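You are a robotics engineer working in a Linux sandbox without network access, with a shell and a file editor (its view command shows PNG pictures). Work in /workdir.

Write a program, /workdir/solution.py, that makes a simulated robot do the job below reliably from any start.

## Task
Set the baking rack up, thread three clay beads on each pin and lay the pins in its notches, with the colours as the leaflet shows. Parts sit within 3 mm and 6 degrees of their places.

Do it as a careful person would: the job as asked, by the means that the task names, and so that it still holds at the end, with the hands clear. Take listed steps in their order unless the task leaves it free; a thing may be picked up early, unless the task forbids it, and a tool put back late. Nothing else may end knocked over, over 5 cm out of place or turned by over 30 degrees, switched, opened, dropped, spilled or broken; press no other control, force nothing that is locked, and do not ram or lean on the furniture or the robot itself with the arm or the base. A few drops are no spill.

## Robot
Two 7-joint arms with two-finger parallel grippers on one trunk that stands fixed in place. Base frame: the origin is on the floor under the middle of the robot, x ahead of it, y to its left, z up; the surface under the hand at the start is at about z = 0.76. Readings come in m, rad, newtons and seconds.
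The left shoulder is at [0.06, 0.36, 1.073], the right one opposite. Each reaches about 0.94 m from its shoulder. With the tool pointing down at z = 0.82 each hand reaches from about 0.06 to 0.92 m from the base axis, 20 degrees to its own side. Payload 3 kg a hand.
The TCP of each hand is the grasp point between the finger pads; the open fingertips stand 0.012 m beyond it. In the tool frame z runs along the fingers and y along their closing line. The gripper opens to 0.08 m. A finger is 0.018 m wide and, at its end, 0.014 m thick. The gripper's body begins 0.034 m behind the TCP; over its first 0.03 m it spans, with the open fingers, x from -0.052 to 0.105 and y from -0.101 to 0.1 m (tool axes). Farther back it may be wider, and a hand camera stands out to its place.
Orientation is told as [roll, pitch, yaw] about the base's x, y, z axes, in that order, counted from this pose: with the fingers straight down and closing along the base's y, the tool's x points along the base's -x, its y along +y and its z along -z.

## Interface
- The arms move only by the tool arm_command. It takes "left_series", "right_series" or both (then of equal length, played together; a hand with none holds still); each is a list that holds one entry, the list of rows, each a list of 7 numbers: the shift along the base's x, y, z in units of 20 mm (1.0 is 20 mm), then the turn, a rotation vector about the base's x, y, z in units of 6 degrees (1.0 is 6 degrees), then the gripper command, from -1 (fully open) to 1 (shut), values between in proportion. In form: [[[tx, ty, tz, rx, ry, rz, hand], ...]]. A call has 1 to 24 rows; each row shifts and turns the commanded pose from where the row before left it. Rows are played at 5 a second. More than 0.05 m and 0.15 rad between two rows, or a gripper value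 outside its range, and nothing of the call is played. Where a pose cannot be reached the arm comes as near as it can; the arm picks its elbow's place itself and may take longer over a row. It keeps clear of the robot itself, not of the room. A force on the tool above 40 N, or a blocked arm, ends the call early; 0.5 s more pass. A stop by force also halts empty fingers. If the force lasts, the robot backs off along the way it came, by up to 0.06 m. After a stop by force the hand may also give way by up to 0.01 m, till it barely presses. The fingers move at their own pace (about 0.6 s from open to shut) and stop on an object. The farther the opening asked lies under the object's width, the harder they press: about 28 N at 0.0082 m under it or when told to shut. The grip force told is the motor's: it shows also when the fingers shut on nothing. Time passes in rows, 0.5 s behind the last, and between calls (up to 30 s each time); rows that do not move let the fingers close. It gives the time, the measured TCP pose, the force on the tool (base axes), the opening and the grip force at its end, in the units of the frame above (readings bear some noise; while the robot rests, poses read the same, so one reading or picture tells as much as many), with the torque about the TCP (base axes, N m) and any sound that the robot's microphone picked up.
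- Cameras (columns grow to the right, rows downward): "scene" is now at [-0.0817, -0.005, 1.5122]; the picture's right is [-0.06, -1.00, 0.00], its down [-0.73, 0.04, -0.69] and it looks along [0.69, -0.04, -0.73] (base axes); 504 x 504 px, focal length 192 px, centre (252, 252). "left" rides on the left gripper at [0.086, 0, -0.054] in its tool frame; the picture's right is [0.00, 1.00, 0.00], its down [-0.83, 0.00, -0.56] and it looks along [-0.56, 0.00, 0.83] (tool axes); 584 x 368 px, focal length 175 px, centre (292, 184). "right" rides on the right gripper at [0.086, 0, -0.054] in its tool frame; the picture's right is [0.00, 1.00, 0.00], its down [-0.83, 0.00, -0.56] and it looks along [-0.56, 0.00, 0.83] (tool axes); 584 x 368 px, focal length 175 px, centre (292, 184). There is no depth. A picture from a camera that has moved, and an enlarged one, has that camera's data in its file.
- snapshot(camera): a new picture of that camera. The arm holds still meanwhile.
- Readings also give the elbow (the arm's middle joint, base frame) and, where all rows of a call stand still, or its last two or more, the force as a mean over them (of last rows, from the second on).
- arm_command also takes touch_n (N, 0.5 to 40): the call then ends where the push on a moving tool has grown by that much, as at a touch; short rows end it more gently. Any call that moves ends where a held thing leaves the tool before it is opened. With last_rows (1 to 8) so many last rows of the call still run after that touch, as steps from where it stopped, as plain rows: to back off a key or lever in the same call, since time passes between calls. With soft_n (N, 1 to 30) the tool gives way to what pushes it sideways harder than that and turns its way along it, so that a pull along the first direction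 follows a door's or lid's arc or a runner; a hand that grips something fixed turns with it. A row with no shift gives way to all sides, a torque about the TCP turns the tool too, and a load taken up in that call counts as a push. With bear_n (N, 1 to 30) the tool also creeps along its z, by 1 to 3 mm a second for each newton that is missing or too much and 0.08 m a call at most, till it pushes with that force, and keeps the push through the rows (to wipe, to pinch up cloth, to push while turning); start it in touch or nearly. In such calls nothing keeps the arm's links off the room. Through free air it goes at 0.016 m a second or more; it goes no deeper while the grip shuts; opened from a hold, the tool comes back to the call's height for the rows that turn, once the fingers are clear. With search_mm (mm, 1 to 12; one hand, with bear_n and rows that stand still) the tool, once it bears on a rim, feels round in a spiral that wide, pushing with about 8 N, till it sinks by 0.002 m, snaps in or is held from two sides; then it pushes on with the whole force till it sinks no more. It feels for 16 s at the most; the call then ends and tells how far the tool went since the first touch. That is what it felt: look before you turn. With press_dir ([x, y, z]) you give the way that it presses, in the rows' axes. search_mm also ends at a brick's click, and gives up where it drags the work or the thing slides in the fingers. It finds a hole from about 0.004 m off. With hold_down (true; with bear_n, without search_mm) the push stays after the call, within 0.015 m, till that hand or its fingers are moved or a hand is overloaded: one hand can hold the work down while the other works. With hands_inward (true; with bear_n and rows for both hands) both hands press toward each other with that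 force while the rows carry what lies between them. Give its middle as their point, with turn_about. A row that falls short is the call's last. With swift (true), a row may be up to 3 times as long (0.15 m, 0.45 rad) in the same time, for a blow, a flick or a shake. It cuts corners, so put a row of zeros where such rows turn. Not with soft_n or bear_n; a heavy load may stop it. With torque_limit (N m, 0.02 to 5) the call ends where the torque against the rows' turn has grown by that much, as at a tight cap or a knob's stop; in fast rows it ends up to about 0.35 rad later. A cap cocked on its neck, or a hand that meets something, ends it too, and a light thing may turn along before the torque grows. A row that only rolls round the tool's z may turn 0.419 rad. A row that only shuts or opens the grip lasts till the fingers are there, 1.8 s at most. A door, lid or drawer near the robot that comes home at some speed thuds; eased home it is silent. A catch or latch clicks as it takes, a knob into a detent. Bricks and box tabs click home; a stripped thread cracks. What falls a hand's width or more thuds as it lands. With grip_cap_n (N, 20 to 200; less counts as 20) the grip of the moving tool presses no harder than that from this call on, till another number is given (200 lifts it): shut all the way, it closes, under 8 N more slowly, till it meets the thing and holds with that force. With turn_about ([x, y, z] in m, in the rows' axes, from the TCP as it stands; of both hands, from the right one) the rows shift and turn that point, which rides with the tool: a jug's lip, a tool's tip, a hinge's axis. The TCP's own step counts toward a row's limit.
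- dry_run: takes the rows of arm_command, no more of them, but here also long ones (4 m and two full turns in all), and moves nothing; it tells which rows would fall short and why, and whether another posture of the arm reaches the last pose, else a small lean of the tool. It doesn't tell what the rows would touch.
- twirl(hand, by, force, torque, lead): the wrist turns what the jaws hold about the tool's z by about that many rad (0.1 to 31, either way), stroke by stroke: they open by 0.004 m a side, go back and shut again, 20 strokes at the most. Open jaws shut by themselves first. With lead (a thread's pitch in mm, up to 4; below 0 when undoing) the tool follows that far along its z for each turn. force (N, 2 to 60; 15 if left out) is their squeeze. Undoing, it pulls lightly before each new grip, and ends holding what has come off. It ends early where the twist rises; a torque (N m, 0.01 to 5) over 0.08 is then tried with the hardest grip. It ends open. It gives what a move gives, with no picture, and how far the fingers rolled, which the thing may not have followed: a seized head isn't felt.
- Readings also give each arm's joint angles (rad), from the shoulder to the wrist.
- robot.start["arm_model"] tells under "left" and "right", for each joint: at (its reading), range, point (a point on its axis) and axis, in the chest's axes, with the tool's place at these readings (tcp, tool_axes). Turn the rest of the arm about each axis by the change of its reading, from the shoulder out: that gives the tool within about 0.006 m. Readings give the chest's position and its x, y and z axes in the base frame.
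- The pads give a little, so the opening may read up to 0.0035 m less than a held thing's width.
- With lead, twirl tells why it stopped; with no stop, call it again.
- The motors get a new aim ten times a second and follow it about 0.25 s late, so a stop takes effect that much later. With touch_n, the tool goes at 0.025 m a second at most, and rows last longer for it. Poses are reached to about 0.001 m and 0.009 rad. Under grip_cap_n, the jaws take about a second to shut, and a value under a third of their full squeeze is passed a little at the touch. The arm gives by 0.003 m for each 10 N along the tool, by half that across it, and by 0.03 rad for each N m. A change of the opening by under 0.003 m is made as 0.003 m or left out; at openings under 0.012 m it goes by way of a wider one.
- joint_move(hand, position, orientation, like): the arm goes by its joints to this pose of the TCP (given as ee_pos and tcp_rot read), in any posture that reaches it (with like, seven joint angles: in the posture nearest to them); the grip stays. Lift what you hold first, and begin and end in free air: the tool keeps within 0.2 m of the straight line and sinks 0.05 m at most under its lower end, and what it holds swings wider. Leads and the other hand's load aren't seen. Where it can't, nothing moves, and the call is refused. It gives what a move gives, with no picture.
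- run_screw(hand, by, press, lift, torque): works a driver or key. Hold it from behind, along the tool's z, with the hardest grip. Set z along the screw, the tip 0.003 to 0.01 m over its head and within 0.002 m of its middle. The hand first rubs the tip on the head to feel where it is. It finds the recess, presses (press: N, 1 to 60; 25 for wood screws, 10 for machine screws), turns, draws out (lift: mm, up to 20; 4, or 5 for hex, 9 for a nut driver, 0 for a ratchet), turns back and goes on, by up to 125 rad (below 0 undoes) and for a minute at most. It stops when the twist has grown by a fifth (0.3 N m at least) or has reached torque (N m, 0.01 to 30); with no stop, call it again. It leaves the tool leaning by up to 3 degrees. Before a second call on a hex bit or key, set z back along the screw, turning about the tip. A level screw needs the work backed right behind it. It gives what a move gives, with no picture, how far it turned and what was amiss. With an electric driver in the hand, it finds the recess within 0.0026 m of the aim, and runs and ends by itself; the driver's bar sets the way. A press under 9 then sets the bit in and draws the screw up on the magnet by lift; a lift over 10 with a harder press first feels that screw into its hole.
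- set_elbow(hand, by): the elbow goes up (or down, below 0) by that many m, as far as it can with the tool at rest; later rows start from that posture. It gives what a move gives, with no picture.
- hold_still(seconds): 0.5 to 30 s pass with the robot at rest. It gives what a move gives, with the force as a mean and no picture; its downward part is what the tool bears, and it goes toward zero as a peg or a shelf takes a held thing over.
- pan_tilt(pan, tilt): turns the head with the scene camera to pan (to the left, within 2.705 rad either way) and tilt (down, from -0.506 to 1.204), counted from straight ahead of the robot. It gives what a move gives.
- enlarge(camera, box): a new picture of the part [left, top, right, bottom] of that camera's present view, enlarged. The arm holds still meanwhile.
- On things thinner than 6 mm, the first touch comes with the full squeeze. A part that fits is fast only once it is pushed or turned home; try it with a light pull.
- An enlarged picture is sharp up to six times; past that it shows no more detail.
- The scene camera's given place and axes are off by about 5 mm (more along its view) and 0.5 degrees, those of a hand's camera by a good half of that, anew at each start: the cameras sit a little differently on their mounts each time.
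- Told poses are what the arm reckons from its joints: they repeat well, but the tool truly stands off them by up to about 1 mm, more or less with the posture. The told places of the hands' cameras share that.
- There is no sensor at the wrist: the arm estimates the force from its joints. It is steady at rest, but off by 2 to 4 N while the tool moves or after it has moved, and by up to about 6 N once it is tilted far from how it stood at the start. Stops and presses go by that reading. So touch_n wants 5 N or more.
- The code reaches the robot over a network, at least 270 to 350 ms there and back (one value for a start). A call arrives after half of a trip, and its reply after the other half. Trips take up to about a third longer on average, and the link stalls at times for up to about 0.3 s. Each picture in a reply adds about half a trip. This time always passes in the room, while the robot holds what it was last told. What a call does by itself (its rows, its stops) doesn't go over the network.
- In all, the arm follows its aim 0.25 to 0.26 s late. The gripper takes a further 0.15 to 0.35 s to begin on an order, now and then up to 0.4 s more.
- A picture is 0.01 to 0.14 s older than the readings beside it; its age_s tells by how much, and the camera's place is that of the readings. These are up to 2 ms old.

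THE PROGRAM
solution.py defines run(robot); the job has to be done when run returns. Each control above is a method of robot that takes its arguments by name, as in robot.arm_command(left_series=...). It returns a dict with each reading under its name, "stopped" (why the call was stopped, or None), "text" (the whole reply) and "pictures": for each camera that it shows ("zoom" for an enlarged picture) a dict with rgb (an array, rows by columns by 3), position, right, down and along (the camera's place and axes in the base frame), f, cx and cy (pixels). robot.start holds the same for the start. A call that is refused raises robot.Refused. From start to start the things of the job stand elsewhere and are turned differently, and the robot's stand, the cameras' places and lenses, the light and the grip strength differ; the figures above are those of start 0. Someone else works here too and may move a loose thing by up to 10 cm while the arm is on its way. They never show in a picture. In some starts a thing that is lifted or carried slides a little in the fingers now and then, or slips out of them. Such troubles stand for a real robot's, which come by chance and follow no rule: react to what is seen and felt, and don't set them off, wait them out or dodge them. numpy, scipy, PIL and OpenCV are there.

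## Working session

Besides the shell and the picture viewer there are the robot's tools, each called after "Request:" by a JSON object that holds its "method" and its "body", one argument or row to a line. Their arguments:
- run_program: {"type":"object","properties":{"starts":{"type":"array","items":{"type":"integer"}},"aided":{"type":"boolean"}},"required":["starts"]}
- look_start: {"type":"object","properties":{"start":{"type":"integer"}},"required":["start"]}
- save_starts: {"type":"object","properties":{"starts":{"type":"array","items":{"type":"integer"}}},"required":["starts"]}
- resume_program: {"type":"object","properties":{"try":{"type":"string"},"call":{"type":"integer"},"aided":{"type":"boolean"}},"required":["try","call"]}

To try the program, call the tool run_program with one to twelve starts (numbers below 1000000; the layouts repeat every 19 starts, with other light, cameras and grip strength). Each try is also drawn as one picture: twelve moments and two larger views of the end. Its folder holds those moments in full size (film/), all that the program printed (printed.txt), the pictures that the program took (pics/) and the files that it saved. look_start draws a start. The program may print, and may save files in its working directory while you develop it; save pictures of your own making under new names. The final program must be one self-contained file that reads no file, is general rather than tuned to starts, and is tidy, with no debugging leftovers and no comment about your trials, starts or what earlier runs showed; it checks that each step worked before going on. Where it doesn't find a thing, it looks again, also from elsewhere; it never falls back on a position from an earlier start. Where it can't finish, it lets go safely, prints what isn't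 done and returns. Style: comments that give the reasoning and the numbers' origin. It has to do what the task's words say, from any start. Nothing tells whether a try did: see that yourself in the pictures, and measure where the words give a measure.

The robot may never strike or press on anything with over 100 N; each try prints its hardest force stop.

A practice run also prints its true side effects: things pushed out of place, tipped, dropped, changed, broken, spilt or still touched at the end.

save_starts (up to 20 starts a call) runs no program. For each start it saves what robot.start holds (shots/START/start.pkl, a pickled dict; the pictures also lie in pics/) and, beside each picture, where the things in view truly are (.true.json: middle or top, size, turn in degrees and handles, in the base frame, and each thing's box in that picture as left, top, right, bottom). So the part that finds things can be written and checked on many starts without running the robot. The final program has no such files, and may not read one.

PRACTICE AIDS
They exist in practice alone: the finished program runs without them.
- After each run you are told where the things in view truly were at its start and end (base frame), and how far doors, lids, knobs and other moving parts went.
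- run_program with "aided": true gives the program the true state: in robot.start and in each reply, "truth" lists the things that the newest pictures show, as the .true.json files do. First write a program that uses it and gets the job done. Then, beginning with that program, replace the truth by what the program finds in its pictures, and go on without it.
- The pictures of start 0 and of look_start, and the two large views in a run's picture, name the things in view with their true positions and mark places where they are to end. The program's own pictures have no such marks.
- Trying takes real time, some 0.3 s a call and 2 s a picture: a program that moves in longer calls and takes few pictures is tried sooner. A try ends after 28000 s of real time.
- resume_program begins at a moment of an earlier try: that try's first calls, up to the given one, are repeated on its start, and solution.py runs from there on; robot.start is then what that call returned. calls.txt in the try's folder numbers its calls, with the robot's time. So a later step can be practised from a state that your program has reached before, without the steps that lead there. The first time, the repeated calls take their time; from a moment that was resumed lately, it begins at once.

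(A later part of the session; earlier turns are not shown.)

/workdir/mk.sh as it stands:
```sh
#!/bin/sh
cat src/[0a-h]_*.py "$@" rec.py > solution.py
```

```bash
cd /workdir && sed -n 361,700p src/h_job.py
```

```text
                return
        raise Trouble(f"the {PIN_NAMES[pin]} pin is not to be seen in the block")

    def threadings(self, arm, pin, held, tilt):
        """Rated poses in which a held bead is well down on a pin."""
        target = self.tip(pin) - 7 * MM * UP
        for yaw in self.yaws(arm, target, 15 * DEG, self.board.yaw):
            pose = holding(held, target, yaw, tilt)
            yield self.room.rate(arm, pose, 34 * MM, [("pin", pin)], least=4 * MM), pose

    def plan_bead(self, bead, centre, axis):
        """The best grasp from which the same hand can thread the bead, or None."""
        onward = {}

        def options():
            for rating, grasp in self.grasps(bead, centre, axis):
                key = grasp.arm, grasp.upright
                if rating is not None and key not in onward:
                    held = grasp.pose.R.T @ (centre - grasp.pose.p)
                    pose = best(self.threadings(grasp.arm, bead.pin, held, grasp.upright))
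                    onward[key] = pose and self.room.rate(grasp.arm, pose, 34 * MM, [("pin", bead.pin)])
                yield both(rating, onward.get(key)), grasp

        return best(options())

    def pick_bead(self, bead, grasp, centre, axis):
        """Take a bead.  Returns its centre and axis in tool axes."""
        arm, pose = grasp.arm, grasp.pose
        arm.opening = grasp.opening
        self.travel(arm, pose.moved(45 * MM * UP))
        found = self.measure_bead(bead, centre, 8 * MM)
        if found is None or abs(found[1] @ axis) < np.cos(15 * DEG):
            raise Trouble(f"{bead.name} is no longer as it was")
        swing = 0.0 if axis[2] > 0.5 else wrap(heading(found[1]) - heading(axis), np.pi)
        self.take(arm, Pose(pose.p + (found[0] - centre) * vec(1, 1, 0), pose.yaw + swing, pose.tilt), 17 * MM, 26 * MM)
        held = (arm.R.T @ (found[0] - arm.p)) * vec(1, 0, 1), arm.R.T @ found[1]
        self.lift(bead, found[0], BEAD_RADIUS, 25 * MM, self.take_back)
        return held

    def bead_in_hand(self, bead, centre, axis):
        """Measure a held bead anew, since it may have slid or turned; all in tool axes."""
        arm = self.active
        view = self.look(arm.p + arm.R @ centre, 20 * MM)
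        # Seen along its hole a bead is all but a ball, so then the hole is taken to point as it did.
        end_on = abs(unit(centre - CAMERA_MOUNT) @ axis) > np.cos(35 * DEG)
        swings, sway = ((0,), 0.01 * DEG) if end_on else ((0, 25, -25), 10 * DEG)
        guesses = [(arm.p + arm.R @ (centre + vec(x, 0, z) * MM), arm.R @ turn(vec(0, swing * DEG, 0)) @ axis)
                   for swing in swings for x in (0, 5, -5) for z in (0, 5, -5)]
        found = fit_bead(view, bead.colour, guesses, np.diag([2, 0.6, 2]) * MM @ arm.R.T, sway, held=True)
        if found is None:
            raise Trouble(f"{bead.name} is not to be seen between the fingers")
        dbg('  in hand', ((arm.R.T @ (found[0] - arm.p) - centre) / MM).round(1), ((arm.R.T @ found[1] - axis) / DEG).round(1))
        return arm.R.T @ (found[0] - arm.p), arm.R.T @ found[1]

    def thread(self, bead):
        """Put a bead on its pin, which stands in the block."""
        if bead.lifted and self.is_threaded(bead):
            return True
        bead.lifted = False
        centre, axis = self.find_bead(bead)
        grasp = self.plan_bead(bead, centre, axis)
        if grasp is None:
            return self.shift_bead(bead, centre, axis)
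        arm, pin = grasp.arm, bead.pin
        dbg(bead.name, arm.name, 'tilt', round(grasp.pose.tilt / DEG), 'open', grasp.opening)
        held, axis = self.pick_bead(bead, grasp, centre, axis)
        bead.lifted = True

        def slip_on(_):
            nonlocal held, axis
            self.measure_pin(pin)
            held, axis = self.bead_in_hand(bead, held, axis)
            tilt = grasp.upright + wrap(-np.arctan2(axis[0], axis[2]) - grasp.upright, np.pi)
            goal = best(self.threadings(arm, pin, held, tilt))
            if goal is None:
                raise Trouble(f"the hand cannot hold {bead.name} over its pin")
            self.travel(arm, goal.moved(36 * MM * UP))
            arm.settle(goal.moved(22 * MM * UP))
            touched = arm.feel(goal)
            dbg('  thread tilt', round(tilt / DEG), 'touched', touched, ((arm.p - goal.p) / MM).round(1), arm.force)
            # From 9 mm on, the tip is through the hole's funnel.
            if arm.p[2] - goal.p[2] > 8 * MM:
                raise Trouble(f"{bead.name} does not go onto its pin")

        self.deliver(slip_on)
        self.let_go(34 * MM)

    def is_threaded(self, bead):
        middle, axis, _ = self.pins[bead.pin]
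        place = middle + STACKED[bead.place] * axis
        along_block = self.board.yaw + np.pi / 2
        for attempt in range(3):
            self.view(place, 0.17, (45, 35), step=15 * DEG, unlike=[along_block] + [self.active.pose.yaw] * attempt)
            view = self.look(place, 20 * MM)
            found = fit_bead(view, bead.colour, [(place, axis)], np.diag([2, 2, 1.5]) * MM, 3 * DEG)
            if found and np.linalg.norm(found[0] - place) < 5 * MM and has_colour(view, found[0], bead.colour, self.colours):
                bead.threaded = True
                self.enter_pin(bead.pin, Skewer(middle, axis, STACKED[:bead.place + 1]))
                return True
        return False

    def shift_bead(self, bead, centre, axis):
        """Move a bead from a cramped place to a free spot on the mat."""
        grasp = best(self.grasps(bead, centre, axis, any_way=True))
        if grasp is None:
            raise Trouble(f"no hand can get at {bead.name}")
        dbg('shift', bead.name, grasp.arm.name, round(grasp.pose.tilt / DEG), grasp.opening)
        arm = grasp.arm
        held, _ = self.pick_bead(bead, grasp, centre, axis)
        self.set_down()
        self.enter_bead(bead, arm.p + arm.R @ held)
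        self.let_go(34 * MM)

    # --- Pins --------------------------------------------------------------

    def in_notches(self, pin, shift=0.0):
        return self.base.at(shift, NOTCHES[pin], NOTCH_HEIGHT)

    def plan_pin(self, pin):
        """The arm, and its poses for taking a pin by its tip and for laying it."""
        opening, name = 18 * MM, ("pin", pin)
        middle, axis, _ = self.pins[pin]
        # The grasp point is so near the tip that the fingers stay outside the rack.
        reach = PIN_LENGTH / 2 - 5.5 * MM
        point, goal = middle + reach * axis, self.in_notches(pin, reach + 0.5 * MM)
        rack = [name, ("side", 1)]

        # With the camera on the collar's side it sees the held pin well; the other way round is for need.
        stances = (0, 45, 1), (0, 35, 1), (0, 55, 0.95), (0, 25, 0.9), (0, 15, 0.8), (180, -15, 0.6), (180, -25, 0.6)

        def options():
            for (about, tilt, worth), arm in itertools.product(stances, self.by_preference()):
                about, tilt = about * DEG, tilt * DEG
                puts = (Pose(goal, yaw, tilt) for yaw in self.yaws(arm, goal, 2 * np.pi, self.base.yaw + about))
                put = best((self.room.rate(arm, pose, opening, rack), pose) for pose in puts)
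                ways = (15 * DEG, self.board.yaw) if axis[2] > 0.99 else (2 * np.pi, heading(axis) + about)
                for yaw in self.yaws(arm, point, *ways) if put else ():
                    take = Pose(point, yaw, tilt + wrap(about - np.arctan2(axis[2], axis @ level(yaw))))
                    rating = both(*(self.room.rate(arm, pose, opening, rack) for pose in (take, put)))
                    yield rating and rating * worth, (arm, take, put)

        choice = best(options())
        if choice is None:
            raise Trouble(f"no hand can carry the {PIN_NAMES[pin]} pin to the rack")
        choice[0].opening = opening
        return choice

    def pin_in_hand(self, pin, held):
        """Measure a held pin anew, since it may have slid out a little or sagged; all in tool axes."""
        arm = self.active
        view = self.look(arm.p + skewer_balls(held)[:, :3] @ arm.R.T, 15 * MM)
        guesses = [Skewer(arm.p + R @ (held.middle - out * held.axis), R @ held.axis, held.beads)
                   for R in (arm.R @ turn(vec(0, sag, 0)) for sag in vec(0, -7, -14, 7) * DEG)
                   for out in vec(0, 5, 10) * MM]
        seen = fit_skewer(view, self.colours[pin], guesses, vec(3 * MM, 1.5 * MM, 3 * MM, 1.5 * DEG, 4 * DEG, 0.5 * MM))
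        if seen is None:
            raise Trouble(f"the {PIN_NAMES[pin]} pin is not to be seen in the hand")
        dbg('  pin in hand', ((arm.R.T @ (seen.middle - arm.p) - held.middle) / MM).round(1), ((arm.R.T @ seen.axis - held.axis) / DEG).round(1))
        return Skewer(arm.R.T @ (seen.middle - arm.p), arm.R.T @ seen.axis, seen.beads)

    def stand_pin(self, pin, held):
        """Put a held pin into its hole in the block."""
        arm, hole = self.active, self.board.at(PIN_FEET[pin])

        def pose(yaw, foot):
            return holding(held.middle - PIN_LENGTH / 2 * held.axis, foot, yaw, -np.arctan2(-held.axis[0], -held.axis[2]))

        yaw = best((self.room.rate(arm, pose(yaw, hole), 18 * MM, [("pin", pin)]), (yaw,))
                   for yaw in self.yaws(arm, hole, 15 * DEG, self.board.yaw))
        if yaw is None:
            raise Trouble(f"the hand cannot stand the {PIN_NAMES[pin]} pin in the block")
        yaw, = yaw
        self.travel(arm, pose(yaw, hole + 45 * MM * UP))
        held = self.pin_in_hand(pin, held)
        depth = PIN_BLOCK[2] - PIN_FEET[pin, 2]
        # The pointed foot finds the hole from 1.6 mm off, so these tries cover 6 mm all round.
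        for aside in [2.5 * MM * ring * level(2 * np.pi * k / n) for ring, n in enumerate((1, 6, 12)) for k in range(n)]:
            arm.settle(pose(yaw, hole + aside + (depth + 6 * MM) * UP))
            arm.feel(pose(yaw, hole + aside))
            dbg('  stand', ((arm.p - pose(yaw, hole).p) / MM).round(1))
            if arm.p[2] < pose(yaw, hole).p[2] + depth / 2:
                return self.enter_pin(pin, Skewer(hole + PIN_LENGTH / 2 * UP, UP, STACKED[:len(held.beads)]))
            arm.move(arm.pose.moved(6 * MM * UP), step=3 * MM)
        raise Trouble(f"the {PIN_NAMES[pin]} pin does not go into its hole")

    def carry_pin(self, pin):
        """Take a threaded pin by its tip, turn it level and lay it in its notches."""
        arm, take, put = self.plan_pin(pin)
        dbg('pin', pin, arm.name, round(take.tilt / DEG))
        base, (middle, axis, beads) = self.base, self.pins[pin]
        self.travel(arm, take.moved(35 * MM * UP))
        self.take(arm, take, 2 * MM, 7 * MM)
        held = Skewer(arm.R.T @ (middle - arm.p), arm.R.T @ axis, beads)
        self.lifted.add(pin)

        def lay_it(_):
            nonlocal held
            self.hover(base, put, 35 * MM)
            held = self.pin_in_hand(pin, held)
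            axis = arm.R @ held.axis
            yaw = arm.pose.yaw + wrap(self.base.yaw - heading(axis))
            tilt = arm.pose.tilt + np.arctan(axis[2] / (axis @ level(arm.pose.yaw)))

            def pose(shift, rise):
                return holding(held.middle, self.in_notches(pin, shift) + rise * UP, yaw, tilt)

            # It goes down 3 mm to the right, where collar and beads have equal room, and slides home at the bottom.
            arm.settle(pose(3 * MM, 22 * MM))
            touched = arm.feel(pose(3 * MM, 1.5 * MM))
            if arm.p[2] > pose(3 * MM, 6 * MM).p[2]:
                raise Trouble(f"the {PIN_NAMES[pin]} pin does not go into its notches")
            arm.resync()
            arm.feel(pose(0.3 * MM, 0.5 * MM), step=1 * MM)
            dbg('  lay touched', touched, (self.base.R.T @ (arm.p - pose(0.3 * MM, 0.5 * MM).p) / MM).round(1), arm.force)

        self.lift(("pin", pin), skewer_balls(self.pins[pin])[:, :3], BEAD_RADIUS, 40 * MM, lambda: self.stand_pin(pin, held))
        self.deliver(lay_it)
        self.enter_pin(pin, Skewer(self.in_notches(pin), self.base.R[:, 0], STACKED))
        self.let_go()

    def measure_laid(self, pin):
        """A pin that lies in its notches with the right beads on it, in the base's frame; or None."""
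        # Seen aslant from the front or the back, a pin that rides high stands out as well.
        for slants in (30, 20), (10, 40):
            self.view(self.in_notches(pin), 0.16, slants, self.base.yaw + np.pi / 2, np.pi)
            if not self.see_base():
                self.find_base()
                continue
            base = self.base
            view = self.look([self.in_notches(pin, way * PIN_LENGTH / 2) for way in (-1, 1)], 15 * MM)
            guesses = [Skewer(base.at(shift, NOTCHES[pin], NOTCH_HEIGHT), base.R[:, 0], STACKED + slide)
                       for shift in vec(0, 4, -4) * MM for slide in vec(0, 3.5, 7) * MM]
            seen = fit_skewer(view, self.colours[pin], guesses, vec(2 * MM, 1.5 * MM, 1 * MM, 1.5 * DEG, 1.5 * DEG, 2 * MM))
            if seen and all(has_colour(view, seen.middle + along * seen.axis, colour, self.colours)
                            for along, colour in zip(seen.beads, self.colours[pin])):
                self.enter_pin(pin, seen)
                seen = Skewer(base.local(seen.middle), seen.axis @ base.R, seen.beads)
                dbg('  laid', pin, ((seen.middle - vec(0, NOTCHES[pin], NOTCH_HEIGHT)) / MM).round(1), (seen.axis[1:] / DEG).round(1), ((seen.middle[0] + seen.beads - BEAD_PLACES) / MM).round(1))
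                return seen
        return None

    def slide_beads(self, pin, place, shift):
        """Slide a bead along its pin; it pushes those in its way."""
        # Between the beads of two pins there are 18 mm, which leaves a finger 2 mm on either side.
        opening, rack = 26 * MM, [("pin", k) for k in range(3)] + [("side", 0), ("side", 1)]
        middle, axis, beads = self.pins[pin]
        centre = middle + beads[place] * axis - BEAD_SAG * UP
        # Toward the middle of the rack the fingers keep farther from the sides.
        point = centre + 7 * MM * UP + (1 - place) * 2 * MM * axis
        poses = ((arm, Pose(point, yaw, tilt * DEG)) for tilt in (0, 10, -10) for arm in self.by_preference()
                 for yaw in self.yaws(arm, centre, np.pi, self.base.yaw))
        choice = best((self.room.rate(arm, pose, opening, rack), (arm, pose)) for arm, pose in poses)
        if choice is None:
            raise Trouble(f"no hand can get at the beads of the {PIN_NAMES[pin]} pin")
        arm, pose = choice
        arm.opening = opening
        self.travel(arm, pose.moved(45 * MM * UP))
        found = fit_bead(self.look(centre, 20 * MM), self.colours[pin, place], [(centre, axis)], np.diag([2, 2, 0.7]) * MM, 2 * DEG)
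        dbg('  slide', place, round(shift / MM, 1), arm.name, found and (self.base.R.T @ (found[0] - centre) / MM).round(1))
        self.take(arm, pose.moved((found[0] - centre) * vec(1, 1, 0)) if found else pose, 17 * MM, 26 * MM)
        start = arm.p
        touched = arm.feel(arm.pose.moved(shift * axis), step=1 * MM, touch=8)
        dbg('  slid', touched, (self.base.R.T @ (arm.p - start) / MM).round(1), arm.force)
        self.let_go()

    def lay(self, pin):
        """Lay a threaded pin in its notches, with its beads where the leaflet draws them."""
        self.laid.discard(pin)
        seen = self.measure_laid(pin) if pin in self.lifted else None
        if seen is None:
            self.find_base()
            self.measure_pin(pin)
            return self.carry_pin(pin)
        # The limits leave room within the tolerance for the play in slots and notches.
        off = seen.middle - vec(0, NOTCHES[pin], NOTCH_HEIGHT)
        if abs(off[0]) > 1.8 * MM or np.linalg.norm(off) > TOLERANCE or seen.axis[0] < np.cos(3 * DEG):
            return self.carry_pin(pin)
        # The beads came down against the collar, and the leaflet has them up to 4 mm from there.
        short = BEAD_PLACES - seen.beads - off[0] / 2
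        if np.abs(short).max() + abs(off[0]) / 2 < 2.1 * MM:
            self.laid.add(pin)
            return True
        way = np.sign(short[np.abs(short).argmax()])
        stray = np.flatnonzero(way * short > 0.8 * MM)
        self.slide_beads(pin, stray[0 if way > 0 else -1], short[stray].mean())

    # --- All of it ---------------------------------------------------------

    def insist(self, step, *arguments):
        """Repeat a step until it sees its work done."""
        if self.room:
            self.room.mishaps.clear()
        for _ in range(14):
            try:
                self.clear_hand()
                if step(*arguments):
                    return
            except (Trouble, self.robot.Refused) as trouble:
                self.note(trouble)
        raise Trouble("a step keeps failing")

    def do(self):
        for step in self.calibrate, self.find_kit, self.read_colours, self.survey:
            self.insist(step)
        for side in range(2):
            self.insist(self.mount_side, side)
        for bead in self.beads:
            self.insist(self.thread, bead)
        # Work on one pin may disturb the others, so the first two are looked at again.
        for pin in 0, 1, 2, 0, 1:
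            self.insist(self.lay, pin)

    def withdraw(self):
        """Leave the work with empty hands."""
        if self.active:
            self.park(self.active)
        return True

    def undone(self):
        yield from (f"side {side + 1} is not in the base" for side in range(2) if side not in self.mounted)
        if not self.beads:
            yield "no bead is threaded"
        yield from (f"{bead.name} is not threaded" for bead in self.beads if not bead.threaded)
        yield from (f"the {name} pin is not laid" for pin, name in enumerate(PIN_NAMES) if pin not in self.laid)


def run(robot):
    job = Job(robot)
    for part in job.do, lambda: job.insist(job.withdraw):
        try:
            part()
        except Trouble as trouble:
            print(f"Giving up: {trouble}.")
    undone = list(job.undone())
    print(f"Not done: {'; '.join(undone)}." if undone else "The rack is set up and all three pins lie in it.")
```

```bash
cd /workdir && cat src/f_see.py
```

```text
# ---------------------------------------------------------------------------
# Finding the parts
# ---------------------------------------------------------------------------

def find_board(view):
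    """Where the board lies, to about 3 cm, or None.

    The desk as seen from above is matched against a plan of the board, in
    brightness and in warmth of colour: a dark mat, a bright base, wooden holders.
    """
    cell, corner = 7 * MM, vec(-0.2, -1.1, DESK_HEIGHT - DESK)
    image = np.log(flatten(view, corner + UP * MAT, vec(cell, 0, 0), vec(0, cell, 0), (315, 220)) + 10)
    if np.isnan(image).all():
        return None
    image = np.where(np.isnan(image), np.nanmean(image, (0, 1)), image) @ np.float32([[1, 4], [1, 0], [1, -4]]) / 3
    rows, columns = np.mgrid[-55:56, -55:56] * cell
    best, found = 0.45, None    # other things in a room reach about 0.4
    for yaw in np.arange(-180, 180, 4) * DEG:
        local = Frame(np.zeros(3), yaw).local(np.dstack([columns, rows, 0 * rows])) + vec(0, BOARD[1], 0)
        plan = np.tile(np.float32([0, 1]), rows.shape + (1,))
        plan[within(BOARD, local)] = 0, 0
        plan[within(BASE, local)] = 0.7, 0
        plan[within(PIN_BLOCK, local) | within(SIDE_HOLDER, local)] = 0.4, 0.8
        inside = within(BOARD, local, 20 * MM)
        plan = (plan - plan[inside].mean(0)) * inside[..., None]
        match = sum(cv2.filter2D(image[..., k], -1, plan[..., k]) for k in range(2)) / np.linalg.norm(plan)
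        sums, squares = (cv2.filter2D(image ** k, -1, np.float32(inside)) for k in (1, 2))
        match /= np.sqrt(np.maximum((squares - sums ** 2 / inside.sum()).sum(2), 0) + 0.01 * inside.sum())
        if match.max() > best:
            row, column = np.unravel_index(match.argmax(), match.shape)
            middle = Frame(corner + vec(column, row, 0) * cell, yaw)
            best, found = match.max(), Frame(middle.at(0, -BOARD[1], 0), yaw)
    return found


def fit_frame(view, channel, guess, shapes, reaches):
    """Fit a level frame by outlines in it, each with the sign of its edge.

    Returns the frame and, for each outline, the share of its points in view that were met.
    """
    def model(x):
        frame = guess.nudged(x)
        return [view.edges(channel, frame.at(points), outward @ frame.R.T, sign, along @ frame.R.T)
                for (points, outward, along), sign in shapes]

    x, met = fit_edges(model, reaches[0] * vec(1, 1, 0.3, 3), reaches, 0.15)
    frame = guess.nudged(x)
    shown = [view.shows(frame.at(points)).sum() for (points, _, _), _ in shapes]
    return frame, np.array([m.sum() / max(n, len(m) / 3) for m, n in zip(met, shown)])


def around(frame, reach, spacing):
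    """Frames on a grid round one, out to a reach."""
    steps = np.arange(-round(reach / spacing), round(reach / spacing) + 1) * spacing
    return [Frame(frame.at(u, v, 0), frame.yaw) for u in steps for v in steps]


def fit_board(view, guess, doubt):
    """The board's frame from its wooden parts against the mat, or None."""
    def block(box):
        points, outward, along = outline(rectangle(*box), 6 * MM)
        # Where the camera sees the block's flank, the wood ends down on the mat.
        points[((guess.local(view.position) - points) * outward).sum(1) > 0, 2] = MAT
        return (points, outward, along), -1

    warmth = np.log(blur(view.rgb, 0.9) + np.float32(0.2 * view.rgb.mean() + 1)) @ np.float32([1, 0, -1])
    shapes = [block(PIN_BLOCK), block(SIDE_HOLDER),
              (outline(rectangle(*BOARD[:3], *BOARD[3:] - BOARD_RIM), 8 * MM, 0.02), 1)]
    fits = [fit_frame(view, warmth, start, shapes, vec(12, 12, 8, 6, 6) * MM) for start in around(guess, doubt, 15 * MM)]
    frame, met = max(fits, key=lambda fit: fit[1].sum())
    dbg('   board fit', met.round(2))
    return frame if met.min() > 0.25 and met.mean() > 0.6 else None


def fit_base(view, guess, doubt=0.0):
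    """The frame of the rack's base, up to 4 mm or about doubt from the guess; or None."""
    rim = outline(rectangle(*BASE), 5 * MM)
    ends, flanks = rim[:, rim[1, :, 1] != 0], rim[:, rim[1, :, 0] != 0]
    slots = np.concatenate([outline(rectangle(u, 0, 0, *SLOT_HALF), 6 * MM, 0.15) for u in SLOTS], 1)
    channel = np.log(view.brightness + 0.1)
    # The slots look alike and would catch a rough guess wrongly, so the rim goes first.
    starts = [guess] + [fit_frame(view, channel, start, [(rim, -1)], vec(20, 20, 12, 7, 4) * MM)[0]
                        for start in around(guess, doubt, 25 * MM) if doubt]
    # The base is bare metal, which may mirror the dark hand: close up, edges of either sign count.
    fits = [fit_frame(view, channel, start, [(ends, 0), (flanks, 0), (slots, 0)], vec(4, 3, 2, 1, 1) * MM)
            for start in starts]
    frame, met = max(fits, key=lambda fit: fit[1].sum())
    dbg('   base fit', met.round(2))
    return frame if met[:2].min() > 0.2 and met.mean() > 0.4 else None


def read_leaflet(view, board):
    """The leaflet's frame and the colours of its beads (far to near, left to right), or None."""
    # The view from above is the only level grid of coloured discs on the card.
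    cell, shape = 1 * MM, (170, 260)
    column, row = board.R[:, 0] * cell, board.R @ LEAFLET_SLOPE * cell
    corner = board.at(LEAFLET_HOME) - shape[1] / 2 * column - shape[0] / 2 * row
    coloured = blur(np.float32(hue_distance(flatten(view, corner, column, row, shape), np.ones(3)) > 9 * DEG), 2.5)
    grid = np.array([(u, v, 0) for v in NOTCHES for u in BEAD_PLACES])

    def shifted(offsets):
        return np.array([ndimage.shift(coloured, -offset[1::-1] * LEAFLET_SCALE / cell, order=0) for offset in offsets])

    # One bead is white, so the palest disc does not count.
    match = np.sort(shifted(grid), 0)[1:].mean(0) - 3 * shifted((grid[:6] + grid[3:]) / 2).mean(0)
    j, i = np.unravel_index(blur(match, 2).argmax(), shape)
    guess = Frame(view.on_plane(view.project(corner + i * column + j * row), board.at(LEAFLET_HOME)), board.yaw)

    drawing = LEAFLET_SCALE * np.array([vec(1, 0, 0), LEAFLET_SLOPE, vec(0, 0, 0)])
    points, outward, along = outline(rectangle(*BASE), 8 * MM) @ drawing
    channel = view.brightness

    def model(x):
        frame = guess.nudged(x)
        return [view.edges(channel, frame.at(points), outward @ frame.R.T, 1, along @ frame.R.T)]

    x, (met,) = fit_edges(model, [5 * MM, 5 * MM, 1 * MM, 4 * DEG], vec(5, 4, 3, 2, 1.5) * MM)
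    if match[j, i] < 0.4 or met.mean() < 0.6:
        return None
    frame = guess.nudged(x)
    # Each disc is read left and right of its band.
    spots = vec([-6, -3, 0], [-6, 3, 0], [-4, 0, 0], [4, 0, 0], [6, -3, 0], [6, 3, 0]) * MM
    seen = sample(blur(view.rgb, 1), view.project(frame.at((grid[:, None] + spots) @ drawing)))
    colours = np.median(seen, 1)
    scatter = np.median([hue_distance(disc, colour) for disc, colour in zip(seen, colours)], 1)
    dbg('   leaflet', (scatter / DEG).round(1))
    return (frame, colours.reshape(3, 3, 3)) if (scatter < 3 * DEG).all() else None


def hue_distance(image, colour):
    """The angle between colours, which light and shade hardly change."""
    return np.arccos(np.clip(unit(image + 1e-3) @ unit(colour), -1, 1))


def is_pale(colour):
    return hue_distance(np.ones(3), colour) < 8 * DEG


def spot_bead(view, colour, middle, half, normal=UP, allowed=None):
    """The most bead-like spot of a colour in a square: its score (1 at best) and place."""
    cell = 1.5 * MM
    n = int(half / cell) + 14
    grid = np.mgrid[-n:n + 1, -n:n + 1].transpose(1, 2, 0) * cell
    places = middle + grid @ across(normal)
    image = sample(view.rgb, view.project(places))
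    # A bead and its drawing differ by up to 4 degrees, two beads by 8 and more.
    like = np.exp(-(hue_distance(image, colour) / (7 * DEG)) ** 2)
    if is_pale(colour):
        # White has the mat's hue and differs from it only in brightness.
        light = np.nan_to_num(image.mean(2), nan=view.rgb.mean())
        around = cv2.medianBlur(np.uint8(np.clip(light, 1, 255)), 37)
        like *= np.clip((light / around - 1.1) / 0.4, 0, 1)
    distance = np.hypot(*np.mgrid[-12:13, -12:13]) * cell / BEAD_RADIUS
    disc, ring = distance < 1, (distance > 1.25) & (distance < 1.65)
    score = cv2.filter2D(np.float32(np.nan_to_num(like)), -1, np.float32(disc / disc.sum() - 1.5 * ring / ring.sum()))
    usable = view.shows(places, 6) & (np.abs(grid).max(2) <= half)
    score[~(usable if allowed is None else usable & allowed(places))] = -1
    best = np.unravel_index(blur(score, 1).argmax(), score.shape)
    return float(score[best]), places[best]


def across(axis):
    """Two unit directions at right angles to an axis, as rows."""
    first = unit(np.cross(axis, UP if abs(axis[2]) < 0.7 else vec(1, 0, 0)))
    return np.array([first, np.cross(axis, first)])


def silhouette(view, channel, centre, axis, profile, angles):
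    """The outline of a convex body of revolution, whose profile lists (height, radius).

    Angles count round the line of sight from the side to which the axis points.
    """
    sight = centre - view.position
    lean = profile[:, 1].max() / np.linalg.norm(sight)
    sight = unit(sight)
    first = unit(axis - (axis @ sight) * sight + 1e-9)
    outward = np.cos(angles)[:, None] * first + np.sin(angles)[:, None] * np.cross(sight, first)
    # The outline is where a plane through the camera touches the body.
    normal = unit(outward - lean * sight)
    height = normal @ axis
    radial = normal - height[:, None] * axis
    touch = profile[(np.c_[height, np.linalg.norm(radial, axis=1)] @ profile.T).argmax(1)]
    points = centre + touch[:, :1] * axis + touch[:, 1:] * unit(radial)
    return view.edges(channel, points, outward, 0, np.cross(normal, points - view.position))


def shaft(view, channel, start, end):
    """The two outlines of a stretch of pin."""
    side = np.repeat([1, -1], 12)[:, None] * unit(np.cross(end - start, start - view.position))
    points = np.tile(np.linspace(start, end, 12), (2, 1)) + PIN_RADIUS * side
    return view.edges(channel, points, side, 0, np.tile(end - start, (24, 1)))


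def band(view, channel, centre, axis):
    """The two borders of the near part of the stripe round a bead's waist."""
    toward = view.position - centre
    front = unit(toward - (toward @ axis) * axis + 1e-9)
    angles = np.tile(np.linspace(-65, 65, 14) * DEG, 2)[:, None]
    radial = np.cos(angles) * front + np.sin(angles) * np.cross(axis, front)
    side = np.repeat([1, -1], 14)[:, None] * axis
    return view.edges(channel, centre + BEAD_RADIUS * radial + BAND_HALF * side, side, -1, np.cross(axis, radial))


def band_channel(view, colour):
    """Highest on a bead's band: white on a coloured bead, black on a white one."""
    return view.relative(view.rgb.min(2)) * (-1 if is_pale(colour) else 1)


def has_colour(view, centre, colour, others):
    """Whether the bead at a place is nearer to this colour than to any of the others."""
    spots = sheet(centre, *(6.5 * MM * across(unit(centre - view.position))), 1.5 * MM).reshape(-1, 3)
    seen = np.nanmedian(sample(view.rgb, view.project(spots)), 0)
    return bool(hue_distance(seen, colour) <= min(hue_distance(others.reshape(-1, 3), seen).min() + 1 * DEG, 12 * DEG))


def fit_bead(view, colour, guesses, doubt, sway=10 * DEG, held=False):
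    """A bead's centre and axis near one of the guesses (centre, axis), or None.

    doubt holds as rows how far and in which directions the centre may be off.
    """
    # A held bead sinks into the pads, which hide its flanks.
    ends = np.linspace(-1, 1, 18) * (64 if held else 85) * DEG
    colours = view.colours
    channel = band_channel(view, colour)
    fits = []
    for centre, axis in guesses:
        def placed(x):
            return centre + x[:3] @ doubt, unit(axis + x[3:] @ across(axis))

        def model(x):
            return [silhouette(view, colours, *placed(x), BEAD_PROFILE, np.r_[ends, ends + np.pi]),
                    band(view, channel, *placed(x))]

        # From a guess that is a millimetre off, the outline may settle on the band instead.
        starts = [np.r_[shift, 0, 0] for shift in np.r_[np.zeros((1, 3)), np.eye(3), -np.eye(3)]
                  if not 0 < np.linalg.norm(shift @ doubt) < 1 * MM]
        x, met = best_fit(model, [1, 1, 1, sway, sway], vec(2.5, 1.5, 1, 0.7, 0.5) * MM, starts)
        fits.append((met, placed(x)))
    met, found = max(fits, key=lambda fit: fit[0].sum())
    dbg('   bead fit', np.array([f[0].sum() for f in fits]).round(1), met.round(2))
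    return found if (met[0] > 0.5 if held else met.sum() > 1.0 and met.min() > 0.3) else None


def fit_standing_pin(views, foot, bare):
    """The tip of a pin that stands in the block with its top bare for some length, or None."""
    channels = [view.colours for view in views]

    def model(x):
        tip = foot + PIN_LENGTH * UP + x[:3]
        axis = unit(tip - foot - vec(*x[3:], 0))
        return [edges for view, channel in zip(views, channels) for edges in (
            shaft(view, channel, tip - 3 * MM * axis, tip - bare * axis),
            silhouette(view, channel, tip, axis, TIP_PROFILE, np.linspace(-70, 70, 12) * DEG))]

    # The pin leans by up to 2 degrees in its hole, which moves the tip by 4 mm.
    starts = [vec(x, y, 0, 0, 0) * MM for x in (-4, 0, 4) for y in (-4, 0, 4)]
    x, met = best_fit(model, vec(5, 5, 0.8, 2, 2) * MM, vec(2.5, 1.5, 0.8, 0.5) * MM, starts, 0.2)
    dbg('   pin fit', (x / MM).round(1), met.round(2))
    return foot + PIN_LENGTH * UP + x[:3] if np.sort(met[::2])[-2] > 0.6 and met[1::2].max() > 0.4 else None


# A side: its middle, and its own axes (across, along and up) as columns.
Plate = namedtuple("Plate", "centre R")


def plate_edges(plate, camera, corners):
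    """Points, outward normals and directions, in its own axes, of the edges that a side shows."""
    camera = (camera - plate.centre) @ plate.R
    face = vec(np.sign(camera[0]) * SIDE_HALF[0], 0, 0)
    parts = []
    for a, b in zip(corners, corners[1:]):
        a, b = np.r_[0, a], np.r_[0, b]
        points = a + np.linspace(0.2, 0.8, 2 + int(np.linalg.norm(b - a) / (5 * MM)))[:, None] * (b - a)
        along = unit(b - a)
        outward = np.cross(along, vec(1, 0, 0))
        # Where the camera sees onto the narrow face, its far edge shows as well.
        for offset in (face, -face) if unit(camera - a) @ outward > 0.4 else (face,):
            parts.append(np.stack(np.broadcast_arrays(points + offset, outward, along)))
    return np.concatenate(parts, 1)


def fit_side(views, guesses, doubt, corners=SIDE_OUTLINE[3:], reaches=vec(3, 2, 1.2, 0.7, 0.5) * MM):
    """A side near one of the guesses, or None; doubt is for its shifts and turns in its own axes."""
    channels = [view.colours for view in views]
    fits = []
    for guess in guesses:
        shown = [plate_edges(guess, view.position, corners) for view in views]

        def placed(x):
            return Plate(guess.centre + guess.R @ x[:3], guess.R @ turn(x[3:]))

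        def model(x):
            centre, R = placed(x)
            return [view.edges(channel, centre + points @ R.T, outward @ R.T, 0, along @ R.T)
                    for view, channel, (points, outward, along) in zip(views, channels, shown)]

        x, met = best_fit(model, doubt, reaches, [None], 0.2)
        plate = placed(x)
        # Seen edge on, its outline is a mere line, which any straight edge would match.
        face_on = max(abs(unit(plate.centre - view.position) @ plate.R[:, 0]) for view in views) > 0.35
        fits.append(((met.mean() + met.min()) / 2 * face_on, plate))
    share, plate = max(fits, key=lambda fit: fit[0])
    dbg('   side fit', len(views), np.sort([f[0] for f in fits])[::-1][:4].round(2))
    return plate if share > 0.55 else None


# For a side that is out of its slot: turns to start from, then the doubt, the outline and the reaches of the fit.
ROUGH_SWINGS = np.r_[np.zeros((1, 3)), np.diag([5, 10, 5]), -np.diag([5, 10, 5]), vec([0, 20, 0], [0, -20, 0])] * DEG
ROUGH_FIT = vec(5 * MM, 3 * MM, 4 * MM, 4 * DEG, 10 * DEG, 6 * DEG), SIDE_OUTLINE, vec(5, 4, 3, 2, 1.2, 0.7, 0.5) * MM


def spot_side(view, middle, z, half, other):
    """A side that lies or leans anyhow in a square about height z, and is not the other one; or None."""
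    # It is told by its three notches, which look less deep when they are seen aslant.
    notch = np.r_[vec([12, 24]) * MM, NOTCH_OUTLINE, vec([-12, 24]) * MM] - (0, SIDE_HALF[2])
    shapes = [strokes(line for v in NOTCHES for line in itertools.pairwise(notch * (1, depth) + (v, 0))) for depth in (1, 0.65)]
    crests = match_shapes(view, middle, half, z + vec(-9, 7, 23, 39, 55) * MM, shapes)
    other_crest = other.centre + SIDE_HALF[2] * other.R[:, 2]
    crests = (crest for crest in crests if np.linalg.norm(np.cross(other_crest - crest.origin, unit(crest.origin - view.position))) > 15 * MM)
    for crest in itertools.islice(crests, 3):
        turns = [crest.R @ turn(vec(0, pitch, 0)) @ turn(vec(lean, 0, 0)) @ vec([0, 1, 0], [0, 0, 1], [1, 0, 0])
                 for lean in np.arange(-60, 121, 20) * DEG for pitch in vec(0, -12, 12) * DEG]
        plate = fit_side([view], [Plate(crest.origin - R @ (SIDE_HALF * (1, 0, 1)), R) for R in turns], *ROUGH_FIT)
        if plate and np.linalg.norm(np.cross(other.centre - plate.centre, other.R[:, 1])) > 12 * MM:
            return plate
    return None


# A pin with its beads: its middle, its direction toward the tip, and where the beads sit along it.
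Skewer = namedtuple("Skewer", "middle axis beads")
STACKED = COLLAR_TOP - PIN_LENGTH / 2 + BEAD_LENGTH * vec(0.5, 1.5, 2.5)


def fit_skewer(view, colours, guesses, doubt):
    """A pin with beads of these colours near one of the guesses, or None.

    doubt is for the pin's shift along itself, across and up, for its turn
    across and up, and for the beads' shift along the pin.
    """
    image = view.colours
    channels = [band_channel(view, colour) for colour in colours]
    flanks = np.r_[np.arange(55, 130, 10), np.arange(235, 310, 10)] * DEG
    ends = np.linspace(-60, 60, 8) * DEG
    fits = []
    for guess in guesses:
        def placed(x):
            middle = guess.middle + x[:3] @ np.r_[[guess.axis], across(guess.axis)]
            return Skewer(middle, unit(guess.axis + x[3:5] @ across(guess.axis)), guess.beads + x[5] + x[6:])

        def model(x):
            middle, axis, beads = placed(x)
            foot, tip = middle + PIN_LENGTH / 2 * np.outer([-1, 1], axis)
            centres = middle + beads[:, None] * axis - BEAD_SAG * UP
            return ([band(view, channel, centre, axis) for channel, centre in zip(channels, centres)]
                    + [silhouette(view, image, centre, axis, BEAD_PROFILE, flanks) for centre in centres]
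                    + [shaft(view, image, foot + 3 * MM * axis, foot + 20 * MM * axis),
                       shaft(view, image, tip - 3 * MM * axis, tip - 28 * MM * axis),
                       silhouette(view, image, foot, -axis, TIP_PROFILE, ends),
                       silhouette(view, image, tip, axis, TIP_PROFILE, ends),
                       silhouette(view, image, foot + COLLAR_TOP * axis, axis, COLLAR_PROFILE, ends + np.pi)])

        spread = np.r_[doubt, np.full(len(colours), doubt[5] / 2)]
        x, met = best_fit(model, spread, vec(4, 2.5, 1.5, 0.8, 0.5) * MM, [None], 0.25)
        fits.append((met, placed(x), x))
    met, found, x = max(fits, key=lambda fit: fit[0].sum())
    dbg('   skewer fit', np.array([f[0].sum() for f in fits]).round(1), (x / MM).round(1), met.round(1))
    return found if met[:len(colours)].min() > 0.4 and met.mean() > 0.55 else None
```

```bash
cd /workdir && cat src/b_cam.py src/e_eye.py; ./mk.sh; python3 -c "import ast;ast.parse(open('solution.py').read())"
```

```text
# ---------------------------------------------------------------------------
# Pictures and edge fitting
# ---------------------------------------------------------------------------

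class Frame(namedtuple("Frame", "origin yaw")):
    """A level frame on the desk: u to the right, v away from the front, w up."""

    @property
    def R(self):
        return turn(UP * self.yaw)

    def at(self, *local):
        """Base-frame place of local coordinates, given as an array or as u, v, w."""
        return self.origin + np.asarray(local[0] if len(local) == 1 else local, float) @ self.R.T

    def local(self, points):
        return (points - self.origin) @ self.R

    def nudged(self, x):
        return Frame(self.origin + x[:3], self.yaw + x[3])


# Points of a model's edges as a picture shows them: their pixels, the pixel
# direction across the edge, the pixels to a metre there, and whether the
# channel rises (1) or falls (-1) across the edge, or does either (0).
Edges = namedtuple("Edges", "channel pixels across scale sign")


class View(namedtuple("View", "rgb position axes f centre")):
    """A picture with its pinhole camera; the axes are right, down and along."""

    @classmethod
    def of(cls, picture):
        axes = np.array([picture[k] for k in ("right", "down", "along")], float)
        return cls(np.asarray(picture["rgb"], np.float32), np.array(picture["position"], float),
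                   axes, float(picture["f"]), vec(picture["cx"], picture["cy"]))

    def corrected(self, error):
        """The view with its camera shifted and turned in its own axes."""
        return self._replace(position=self.position + error[:3] @ self.axes,
                             axes=turn(error[3:]) @ self.axes)

    @property
    def size(self):
        return vec(self.rgb.shape[1], self.rgb.shape[0])

    @property
    def brightness(self):
        """Relative to the whole picture, so that contrasts do not depend on the light."""
        return blur(self.rgb.mean(2) / np.float32(self.rgb.mean() + 10), 0.8)

    def relative(self, image):
        """A channel against its surroundings, so that edges count alike in light and in shade."""
        return blur(image, 0.9) / (blur(image, 10) + np.float32(0.2 * self.rgb.mean() + 1))

    @property
    def colours(self):
        return self.relative(self.rgb)

    def depth(self, points):
        return np.maximum((points - self.position) @ self.axes[2], 1 * MM)

    def project(self, points):
        flat = (points - self.position) @ self.axes[:2].T
        return self.centre + self.f * flat / self.depth(points)[..., None]

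    def ray(self, pixel):
        return unit(np.r_[(pixel - self.centre) / self.f, 1] @ self.axes)

    def on_plane(self, pixel, point, normal=UP):
        ray = self.ray(pixel)
        return self.position + ray * ((point - self.position) @ normal) / (ray @ normal)

    def shows(self, points, margin=2):
        pixels = self.project(points)
        return ((pixels > margin) & (pixels < self.size - margin)).all(-1)

    def edges(self, channel, points, outward, sign=0, along=None):
        """Edges at points; outward leads across them, along (if given) follows them."""
        pixels = self.project(points)
        across = self.project(points + 0.1 * MM * outward) - pixels
        if along is not None:
            normal = (self.project(points + 0.1 * MM * along) - pixels)[:, ::-1] * vec(1, -1)
            across = normal * np.where((normal * across).sum(1) < 0, -1, 1)[:, None]
        return Edges(channel, pixels, unit(across + 1e-12), self.f / self.depth(points),
                     np.broadcast_to(sign, len(points)))


def sample(image, pixels):
    """Interpolated values at pixels; NaN outside the picture."""
    flat = (pixels.reshape(-1, pixels.shape[-2], 2) - 0.5).astype(np.float32)
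    values = cv2.remap(image, flat[..., 0], flat[..., 1], cv2.INTER_LINEAR,
                       borderMode=cv2.BORDER_CONSTANT, borderValue=(np.nan,) * 4)
    return values.reshape(pixels.shape[:-1] + image.shape[2:])


def blur(image, sigma):
    return cv2.GaussianBlur(image, (0, 0), sigma)


def outline(corners, spacing, trim=0.1):
    """Points, outward normals and directions along a level anticlockwise polygon."""
    parts = []
    for a, b in zip(corners, np.roll(corners, -1, 0)):
        shares = np.linspace(trim, 1 - trim, max(3, int(np.linalg.norm(b - a) / spacing)))
        along = np.tile(unit(b - a), (len(shares), 1))
        parts.append(np.stack([a + shares[:, None] * (b - a), np.cross(along, UP), along]))
    return np.concatenate(parts, 1)


def rectangle(u, v, w, half_u, half_v):
    return vec(u, v, w) + vec([-1, -1, 0], [1, -1, 0], [1, 1, 0], [-1, 1, 0]) * vec(half_u, half_v, 0)


def seek(edges, reach, step):
    """Pixel offset and contrast of the best edge within reach (m) across each point."""
    span = np.maximum(reach * edges.scale, 2.0)
    shares = np.linspace(-1, 1, 25)
    line = edges.pixels[:, None] + (span[:, None] * shares)[..., None] * edges.across[:, None]
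    gap = np.maximum(span / 12, 1.2)[:, None, None] * edges.across[:, None]
    beside = 1.5 * edges.across[:, None, ::-1] * vec(1, -1)
    rise = sum(sample(edges.channel, line + gap + k * beside) - sample(edges.channel, line - gap + k * beside)
               for k in (-1, 0, 1)) / 3
    if rise.ndim == 3:
        rise = np.linalg.norm(rise, axis=2)
    rise = np.nan_to_num(np.where(edges.sign[:, None] == 0, np.abs(rise), edges.sign[:, None] * rise))
    peak = (rise[:, 1:-1] >= rise[:, :-2]) & (rise[:, 1:-1] >= rise[:, 2:])
    best = (np.where(peak, rise[:, 1:-1], 0) * np.exp(-shares[1:-1] ** 2)).argmax(1)
    rows = np.arange(len(best))
    before, top, after = (rise[rows, best + k] for k in range(3))
    fine = np.clip((before - after) / np.minimum(2 * (before - 2 * top + after), -1e-9), -0.5, 0.5)
    return (best + fine - 11) / 12 * span, np.clip(top / step, 0, 1) * peak[rows, best]


def fit_edges(model, spread, reaches, step=0.12, start=None):
    """Fit parameters so that the model's edges lie on those in the pictures.

    model maps parameters to a list of Edges; spread is how far each parameter
    is expected to lie from 0.  Edges are sought within each reach in turn, and
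    count fully from a contrast of step on.  Returns the parameters and, for
    each Edges, which of its points were met by an edge.
    """
    spread = np.asarray(spread, float)
    x = np.zeros(len(spread)) if start is None else np.array(start, float)

    def pixels(at):
        return np.concatenate([e.pixels for e in model(at)])

    for reach in reaches:
        edges = model(x)
        offset, contrast = np.concatenate([seek(e, reach, step) for e in edges], 1)
        here, across, scale = (np.concatenate([getattr(e, k) for e in edges])
                               for k in ("pixels", "across", "scale"))
        J = np.stack([((pixels(x + 1e-3 * d) - here) * across).sum(1) * 1e3 for d in np.diag(spread)], 1)
        noise = np.maximum(reach * scale / 4, 0.5)
        change = np.zeros(len(x))
        for _ in range(6):
            miss = (offset - J @ change) / noise
            weight = (contrast / noise / (1 + miss ** 2)) ** 2
            change = np.linalg.solve(J.T @ (J * weight[:, None]) + np.eye(len(x)),
                                     J.T @ (weight * offset) - x / spread)
        x = x + change * spread
    met = (np.abs(miss) < 2) & (contrast > 0.4)
    return x, np.split(met, np.cumsum([len(e.pixels) for e in edges])[:-1])


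def best_fit(model, spread, reaches, starts, step=0.3):
    """Fit from each start and keep the result that meets most edges.

    Returns the parameters and the share of the points met in each Edges.
    """
    fits = [fit_edges(model, spread, reaches, step, start) for start in starts]
    x, met = max(fits, key=lambda fit: np.concatenate(fit[1]).sum())
    return x, np.array([m.mean() for m in met])


def flatten(view, corner, column, row, shape):
    """The picture as it falls on a plane, sampled in steps of column and row from a corner."""
    j, i = np.mgrid[:shape[0], :shape[1]]
    return sample(view.rgb, view.project(corner + i[..., None] * column + j[..., None] * row))


def strokes(lines):
    """Points every 2 mm along level lines, given by their ends, and the lines' headings there."""
    parts = [(np.linspace(a, b, 2 + int(np.linalg.norm(b - a) / (2 * MM)), endpoint=False)[1:], heading(b - a)) for a, b in lines]
    return np.concatenate([np.c_[points, np.full(len(points), angle)] for points, angle in parts])


def match_shapes(view, middle, half, heights, shapes):
    """Yields frames in a square, at any of the heights, in which one of the shapes fits the edges; the best first.

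    Bare metal mirrors whatever is near, so only the directions of edges count,
    and not their contrast.  Directions are doubled to make both senses alike.
    """
    cell, rim = 2 * MM, 34
    n, found = int(half / cell) + rim, []
    for z in heights:
        corner = vec(*middle[:2], z) - vec(n, n, 0) * cell
        image = flatten(view, corner, vec(cell / 2, 0, 0), vec(0, cell / 2, 0), (4 * n + 1, 4 * n + 1))
        gy, gx = np.nan_to_num(np.gradient(blur(image, 0.6), axis=(0, 1)))
        field = blur(np.stack([gy * gy - gx * gx, -2 * gx * gy, gx * gx + gy * gy], 2).sum(3), 1.2)[::2, ::2]
        field = field[..., :2] / (field[..., 2:] + 2 * np.median(field[field[..., 2] > 0, 2]))
        for shape, yaw in itertools.product(shapes, np.arange(0, 360, 4) * DEG):
            i, j = np.int32(np.round(shape[:, :2] @ turn(UP * yaw)[:2, :2].T / cell) + rim).T
            kernel = np.zeros((2 * rim + 1, 2 * rim + 1, 2), np.float32)
            np.add.at(kernel, (j, i), np.c_[np.cos(2 * (shape[:, 2] + yaw)), np.sin(2 * (shape[:, 2] + yaw))] / len(shape))
            match = sum(cv2.filter2D(field[..., k], -1, kernel[..., k]) for k in range(2))[rim:-rim, rim:-rim]
            j, i = np.unravel_index(match.argmax(), match.shape)
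            found.append((match[j, i], Frame(corner + vec(i + rim, j + rim, 0) * cell, yaw)))
    told = []
    for score, frame in sorted(found, key=lambda pair: -pair[0]):
        sight = unit(frame.origin - view.position)
        if all(np.linalg.norm(sight - other) > 2 * DEG or abs(wrap(frame.yaw - yaw)) > 20 * DEG for other, yaw in told):
            told.append((sight, frame.yaw))
            dbg('   shape', round(float(score), 2))
            yield frame


# ---------------------------------------------------------------------------
# Hand cameras
# ---------------------------------------------------------------------------

CAMERA_MOUNT = vec(86, 0, -54) * MM
CAMERA_AXES = unit(vec([0, 1, 0], [-0.83, 0, -0.56], [-0.56, 0, 0.83]))
# The middle of the part of the view that the fingers leave free, in tool axes.
CLEAR_SIGHT = turn(vec(0, -18 * DEG, 0)) @ UP
# Edges of a black finger pad as the camera sees them: start, end and outward
# direction, with y counted from the pad's face.  Measured with cameras that
# were calibrated from ten views of the rack's base.
PAD_EDGES = np.array([
    [[10.9, 8.15, -7], [10.9, 8.15, 8], [0, 1, 0]],
    [[10.9, 6.8, -7], [-5.5, 6.8, -7], [0, 1, 0]],
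    [[10.9, 8.15, 8], [10.9, 2, 8], [0, 0, 1]],
    [[-5.5, 6.8, -7], [-5.5, 2, -7], [-1, 0, 0]],
]) * MM


class Eye:
    """A hand's camera, placed by the hand's own readings."""

    def __init__(self, arm):
        self.arm = arm
        self.full = View.of(arm.robot.start["pictures"][arm.name])
        self.error, self.grey = np.zeros(6), np.ones(3, np.float32)

    def placed(self, view):
        R = self.arm.R
        return View(view.rgb / self.grey, self.arm.p + R @ CAMERA_MOUNT, CAMERA_AXES @ R.T,
                    view.f, view.centre).corrected(self.error)

    def look(self, points, radius=0.0):
        """An enlarged picture of the points and what lies within radius of them."""
        wide = self.placed(self.full)
        points = np.reshape(points, (-1, 3))
        reach = (1.3 * radius * wide.f / wide.depth(points))[:, None]
        pixels = np.clip(wide.project(points), 0, wide.size)
        low, high = (pixels - reach).min(0), (pixels + reach).max(0)
        # Enlarging more than six times shows nothing more.
        half = wide.size / 2 * np.clip(((high - low) / wide.size).max(), 1 / 6, 0.99)
        middle = np.clip((low + high) / 2, half, wide.size - half)
        box = np.r_[middle - half, middle + half].astype(int).tolist()
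        reply = self.arm.robot.enlarge(camera=self.arm.name, box=box)
        return self.placed(View.of(reply["pictures"]["zoom"]))

    def calibrate(self):
        """Find how the camera really sits from its open fingers.  Returns whether that worked.

        The mount is off by some millimetres.  The fingers are what has to meet
        the parts, so they make the best reference.  They also serve as a grey
        card, which makes the colours of the two cameras comparable.
        """
        self.error, self.grey = np.zeros(6), np.ones(3, np.float32)
        edges = PAD_EDGES.copy()
        edges[:, :2, 1] += self.arm.width / 2
        a, b, outward = np.concatenate([edges, edges * vec(1, -1, 1)]).transpose(1, 0, 2) @ self.arm.R.T
        shares = np.linspace(0.12, 0.88, 12)[:, None, None]
        points = (self.arm.p + a + shares * (b - a)).reshape(-1, 3)
        outward, along = (np.tile(unit(d), (len(shares), 1)) for d in (outward, b - a))
        view = self.look(points, 10 * MM)
        channel = np.log(view.brightness + 0.05)
        error, (met,) = fit_edges(lambda x: [view.corrected(x).edges(channel, points, outward, 1, along)],
                                  [3 * MM] * 3 + [0.3 * DEG] * 3, vec(8, 6, 4, 2, 1, 0.5, 0.5) * MM, step=0.3)
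        if met.mean() < 0.8:
            return False
        plastic = [(10.9 * MM, sign * (self.arm.width / 2 + 10.5 * MM), z * MM) for sign in (-1, 1) for z in range(-4, 6)]
        grey = np.nanmedian(sample(view.rgb, view.corrected(error).project(self.arm.p + plastic @ self.arm.R.T)), 0)
        self.error, self.grey = error, grey / grey.mean()
        return True
```

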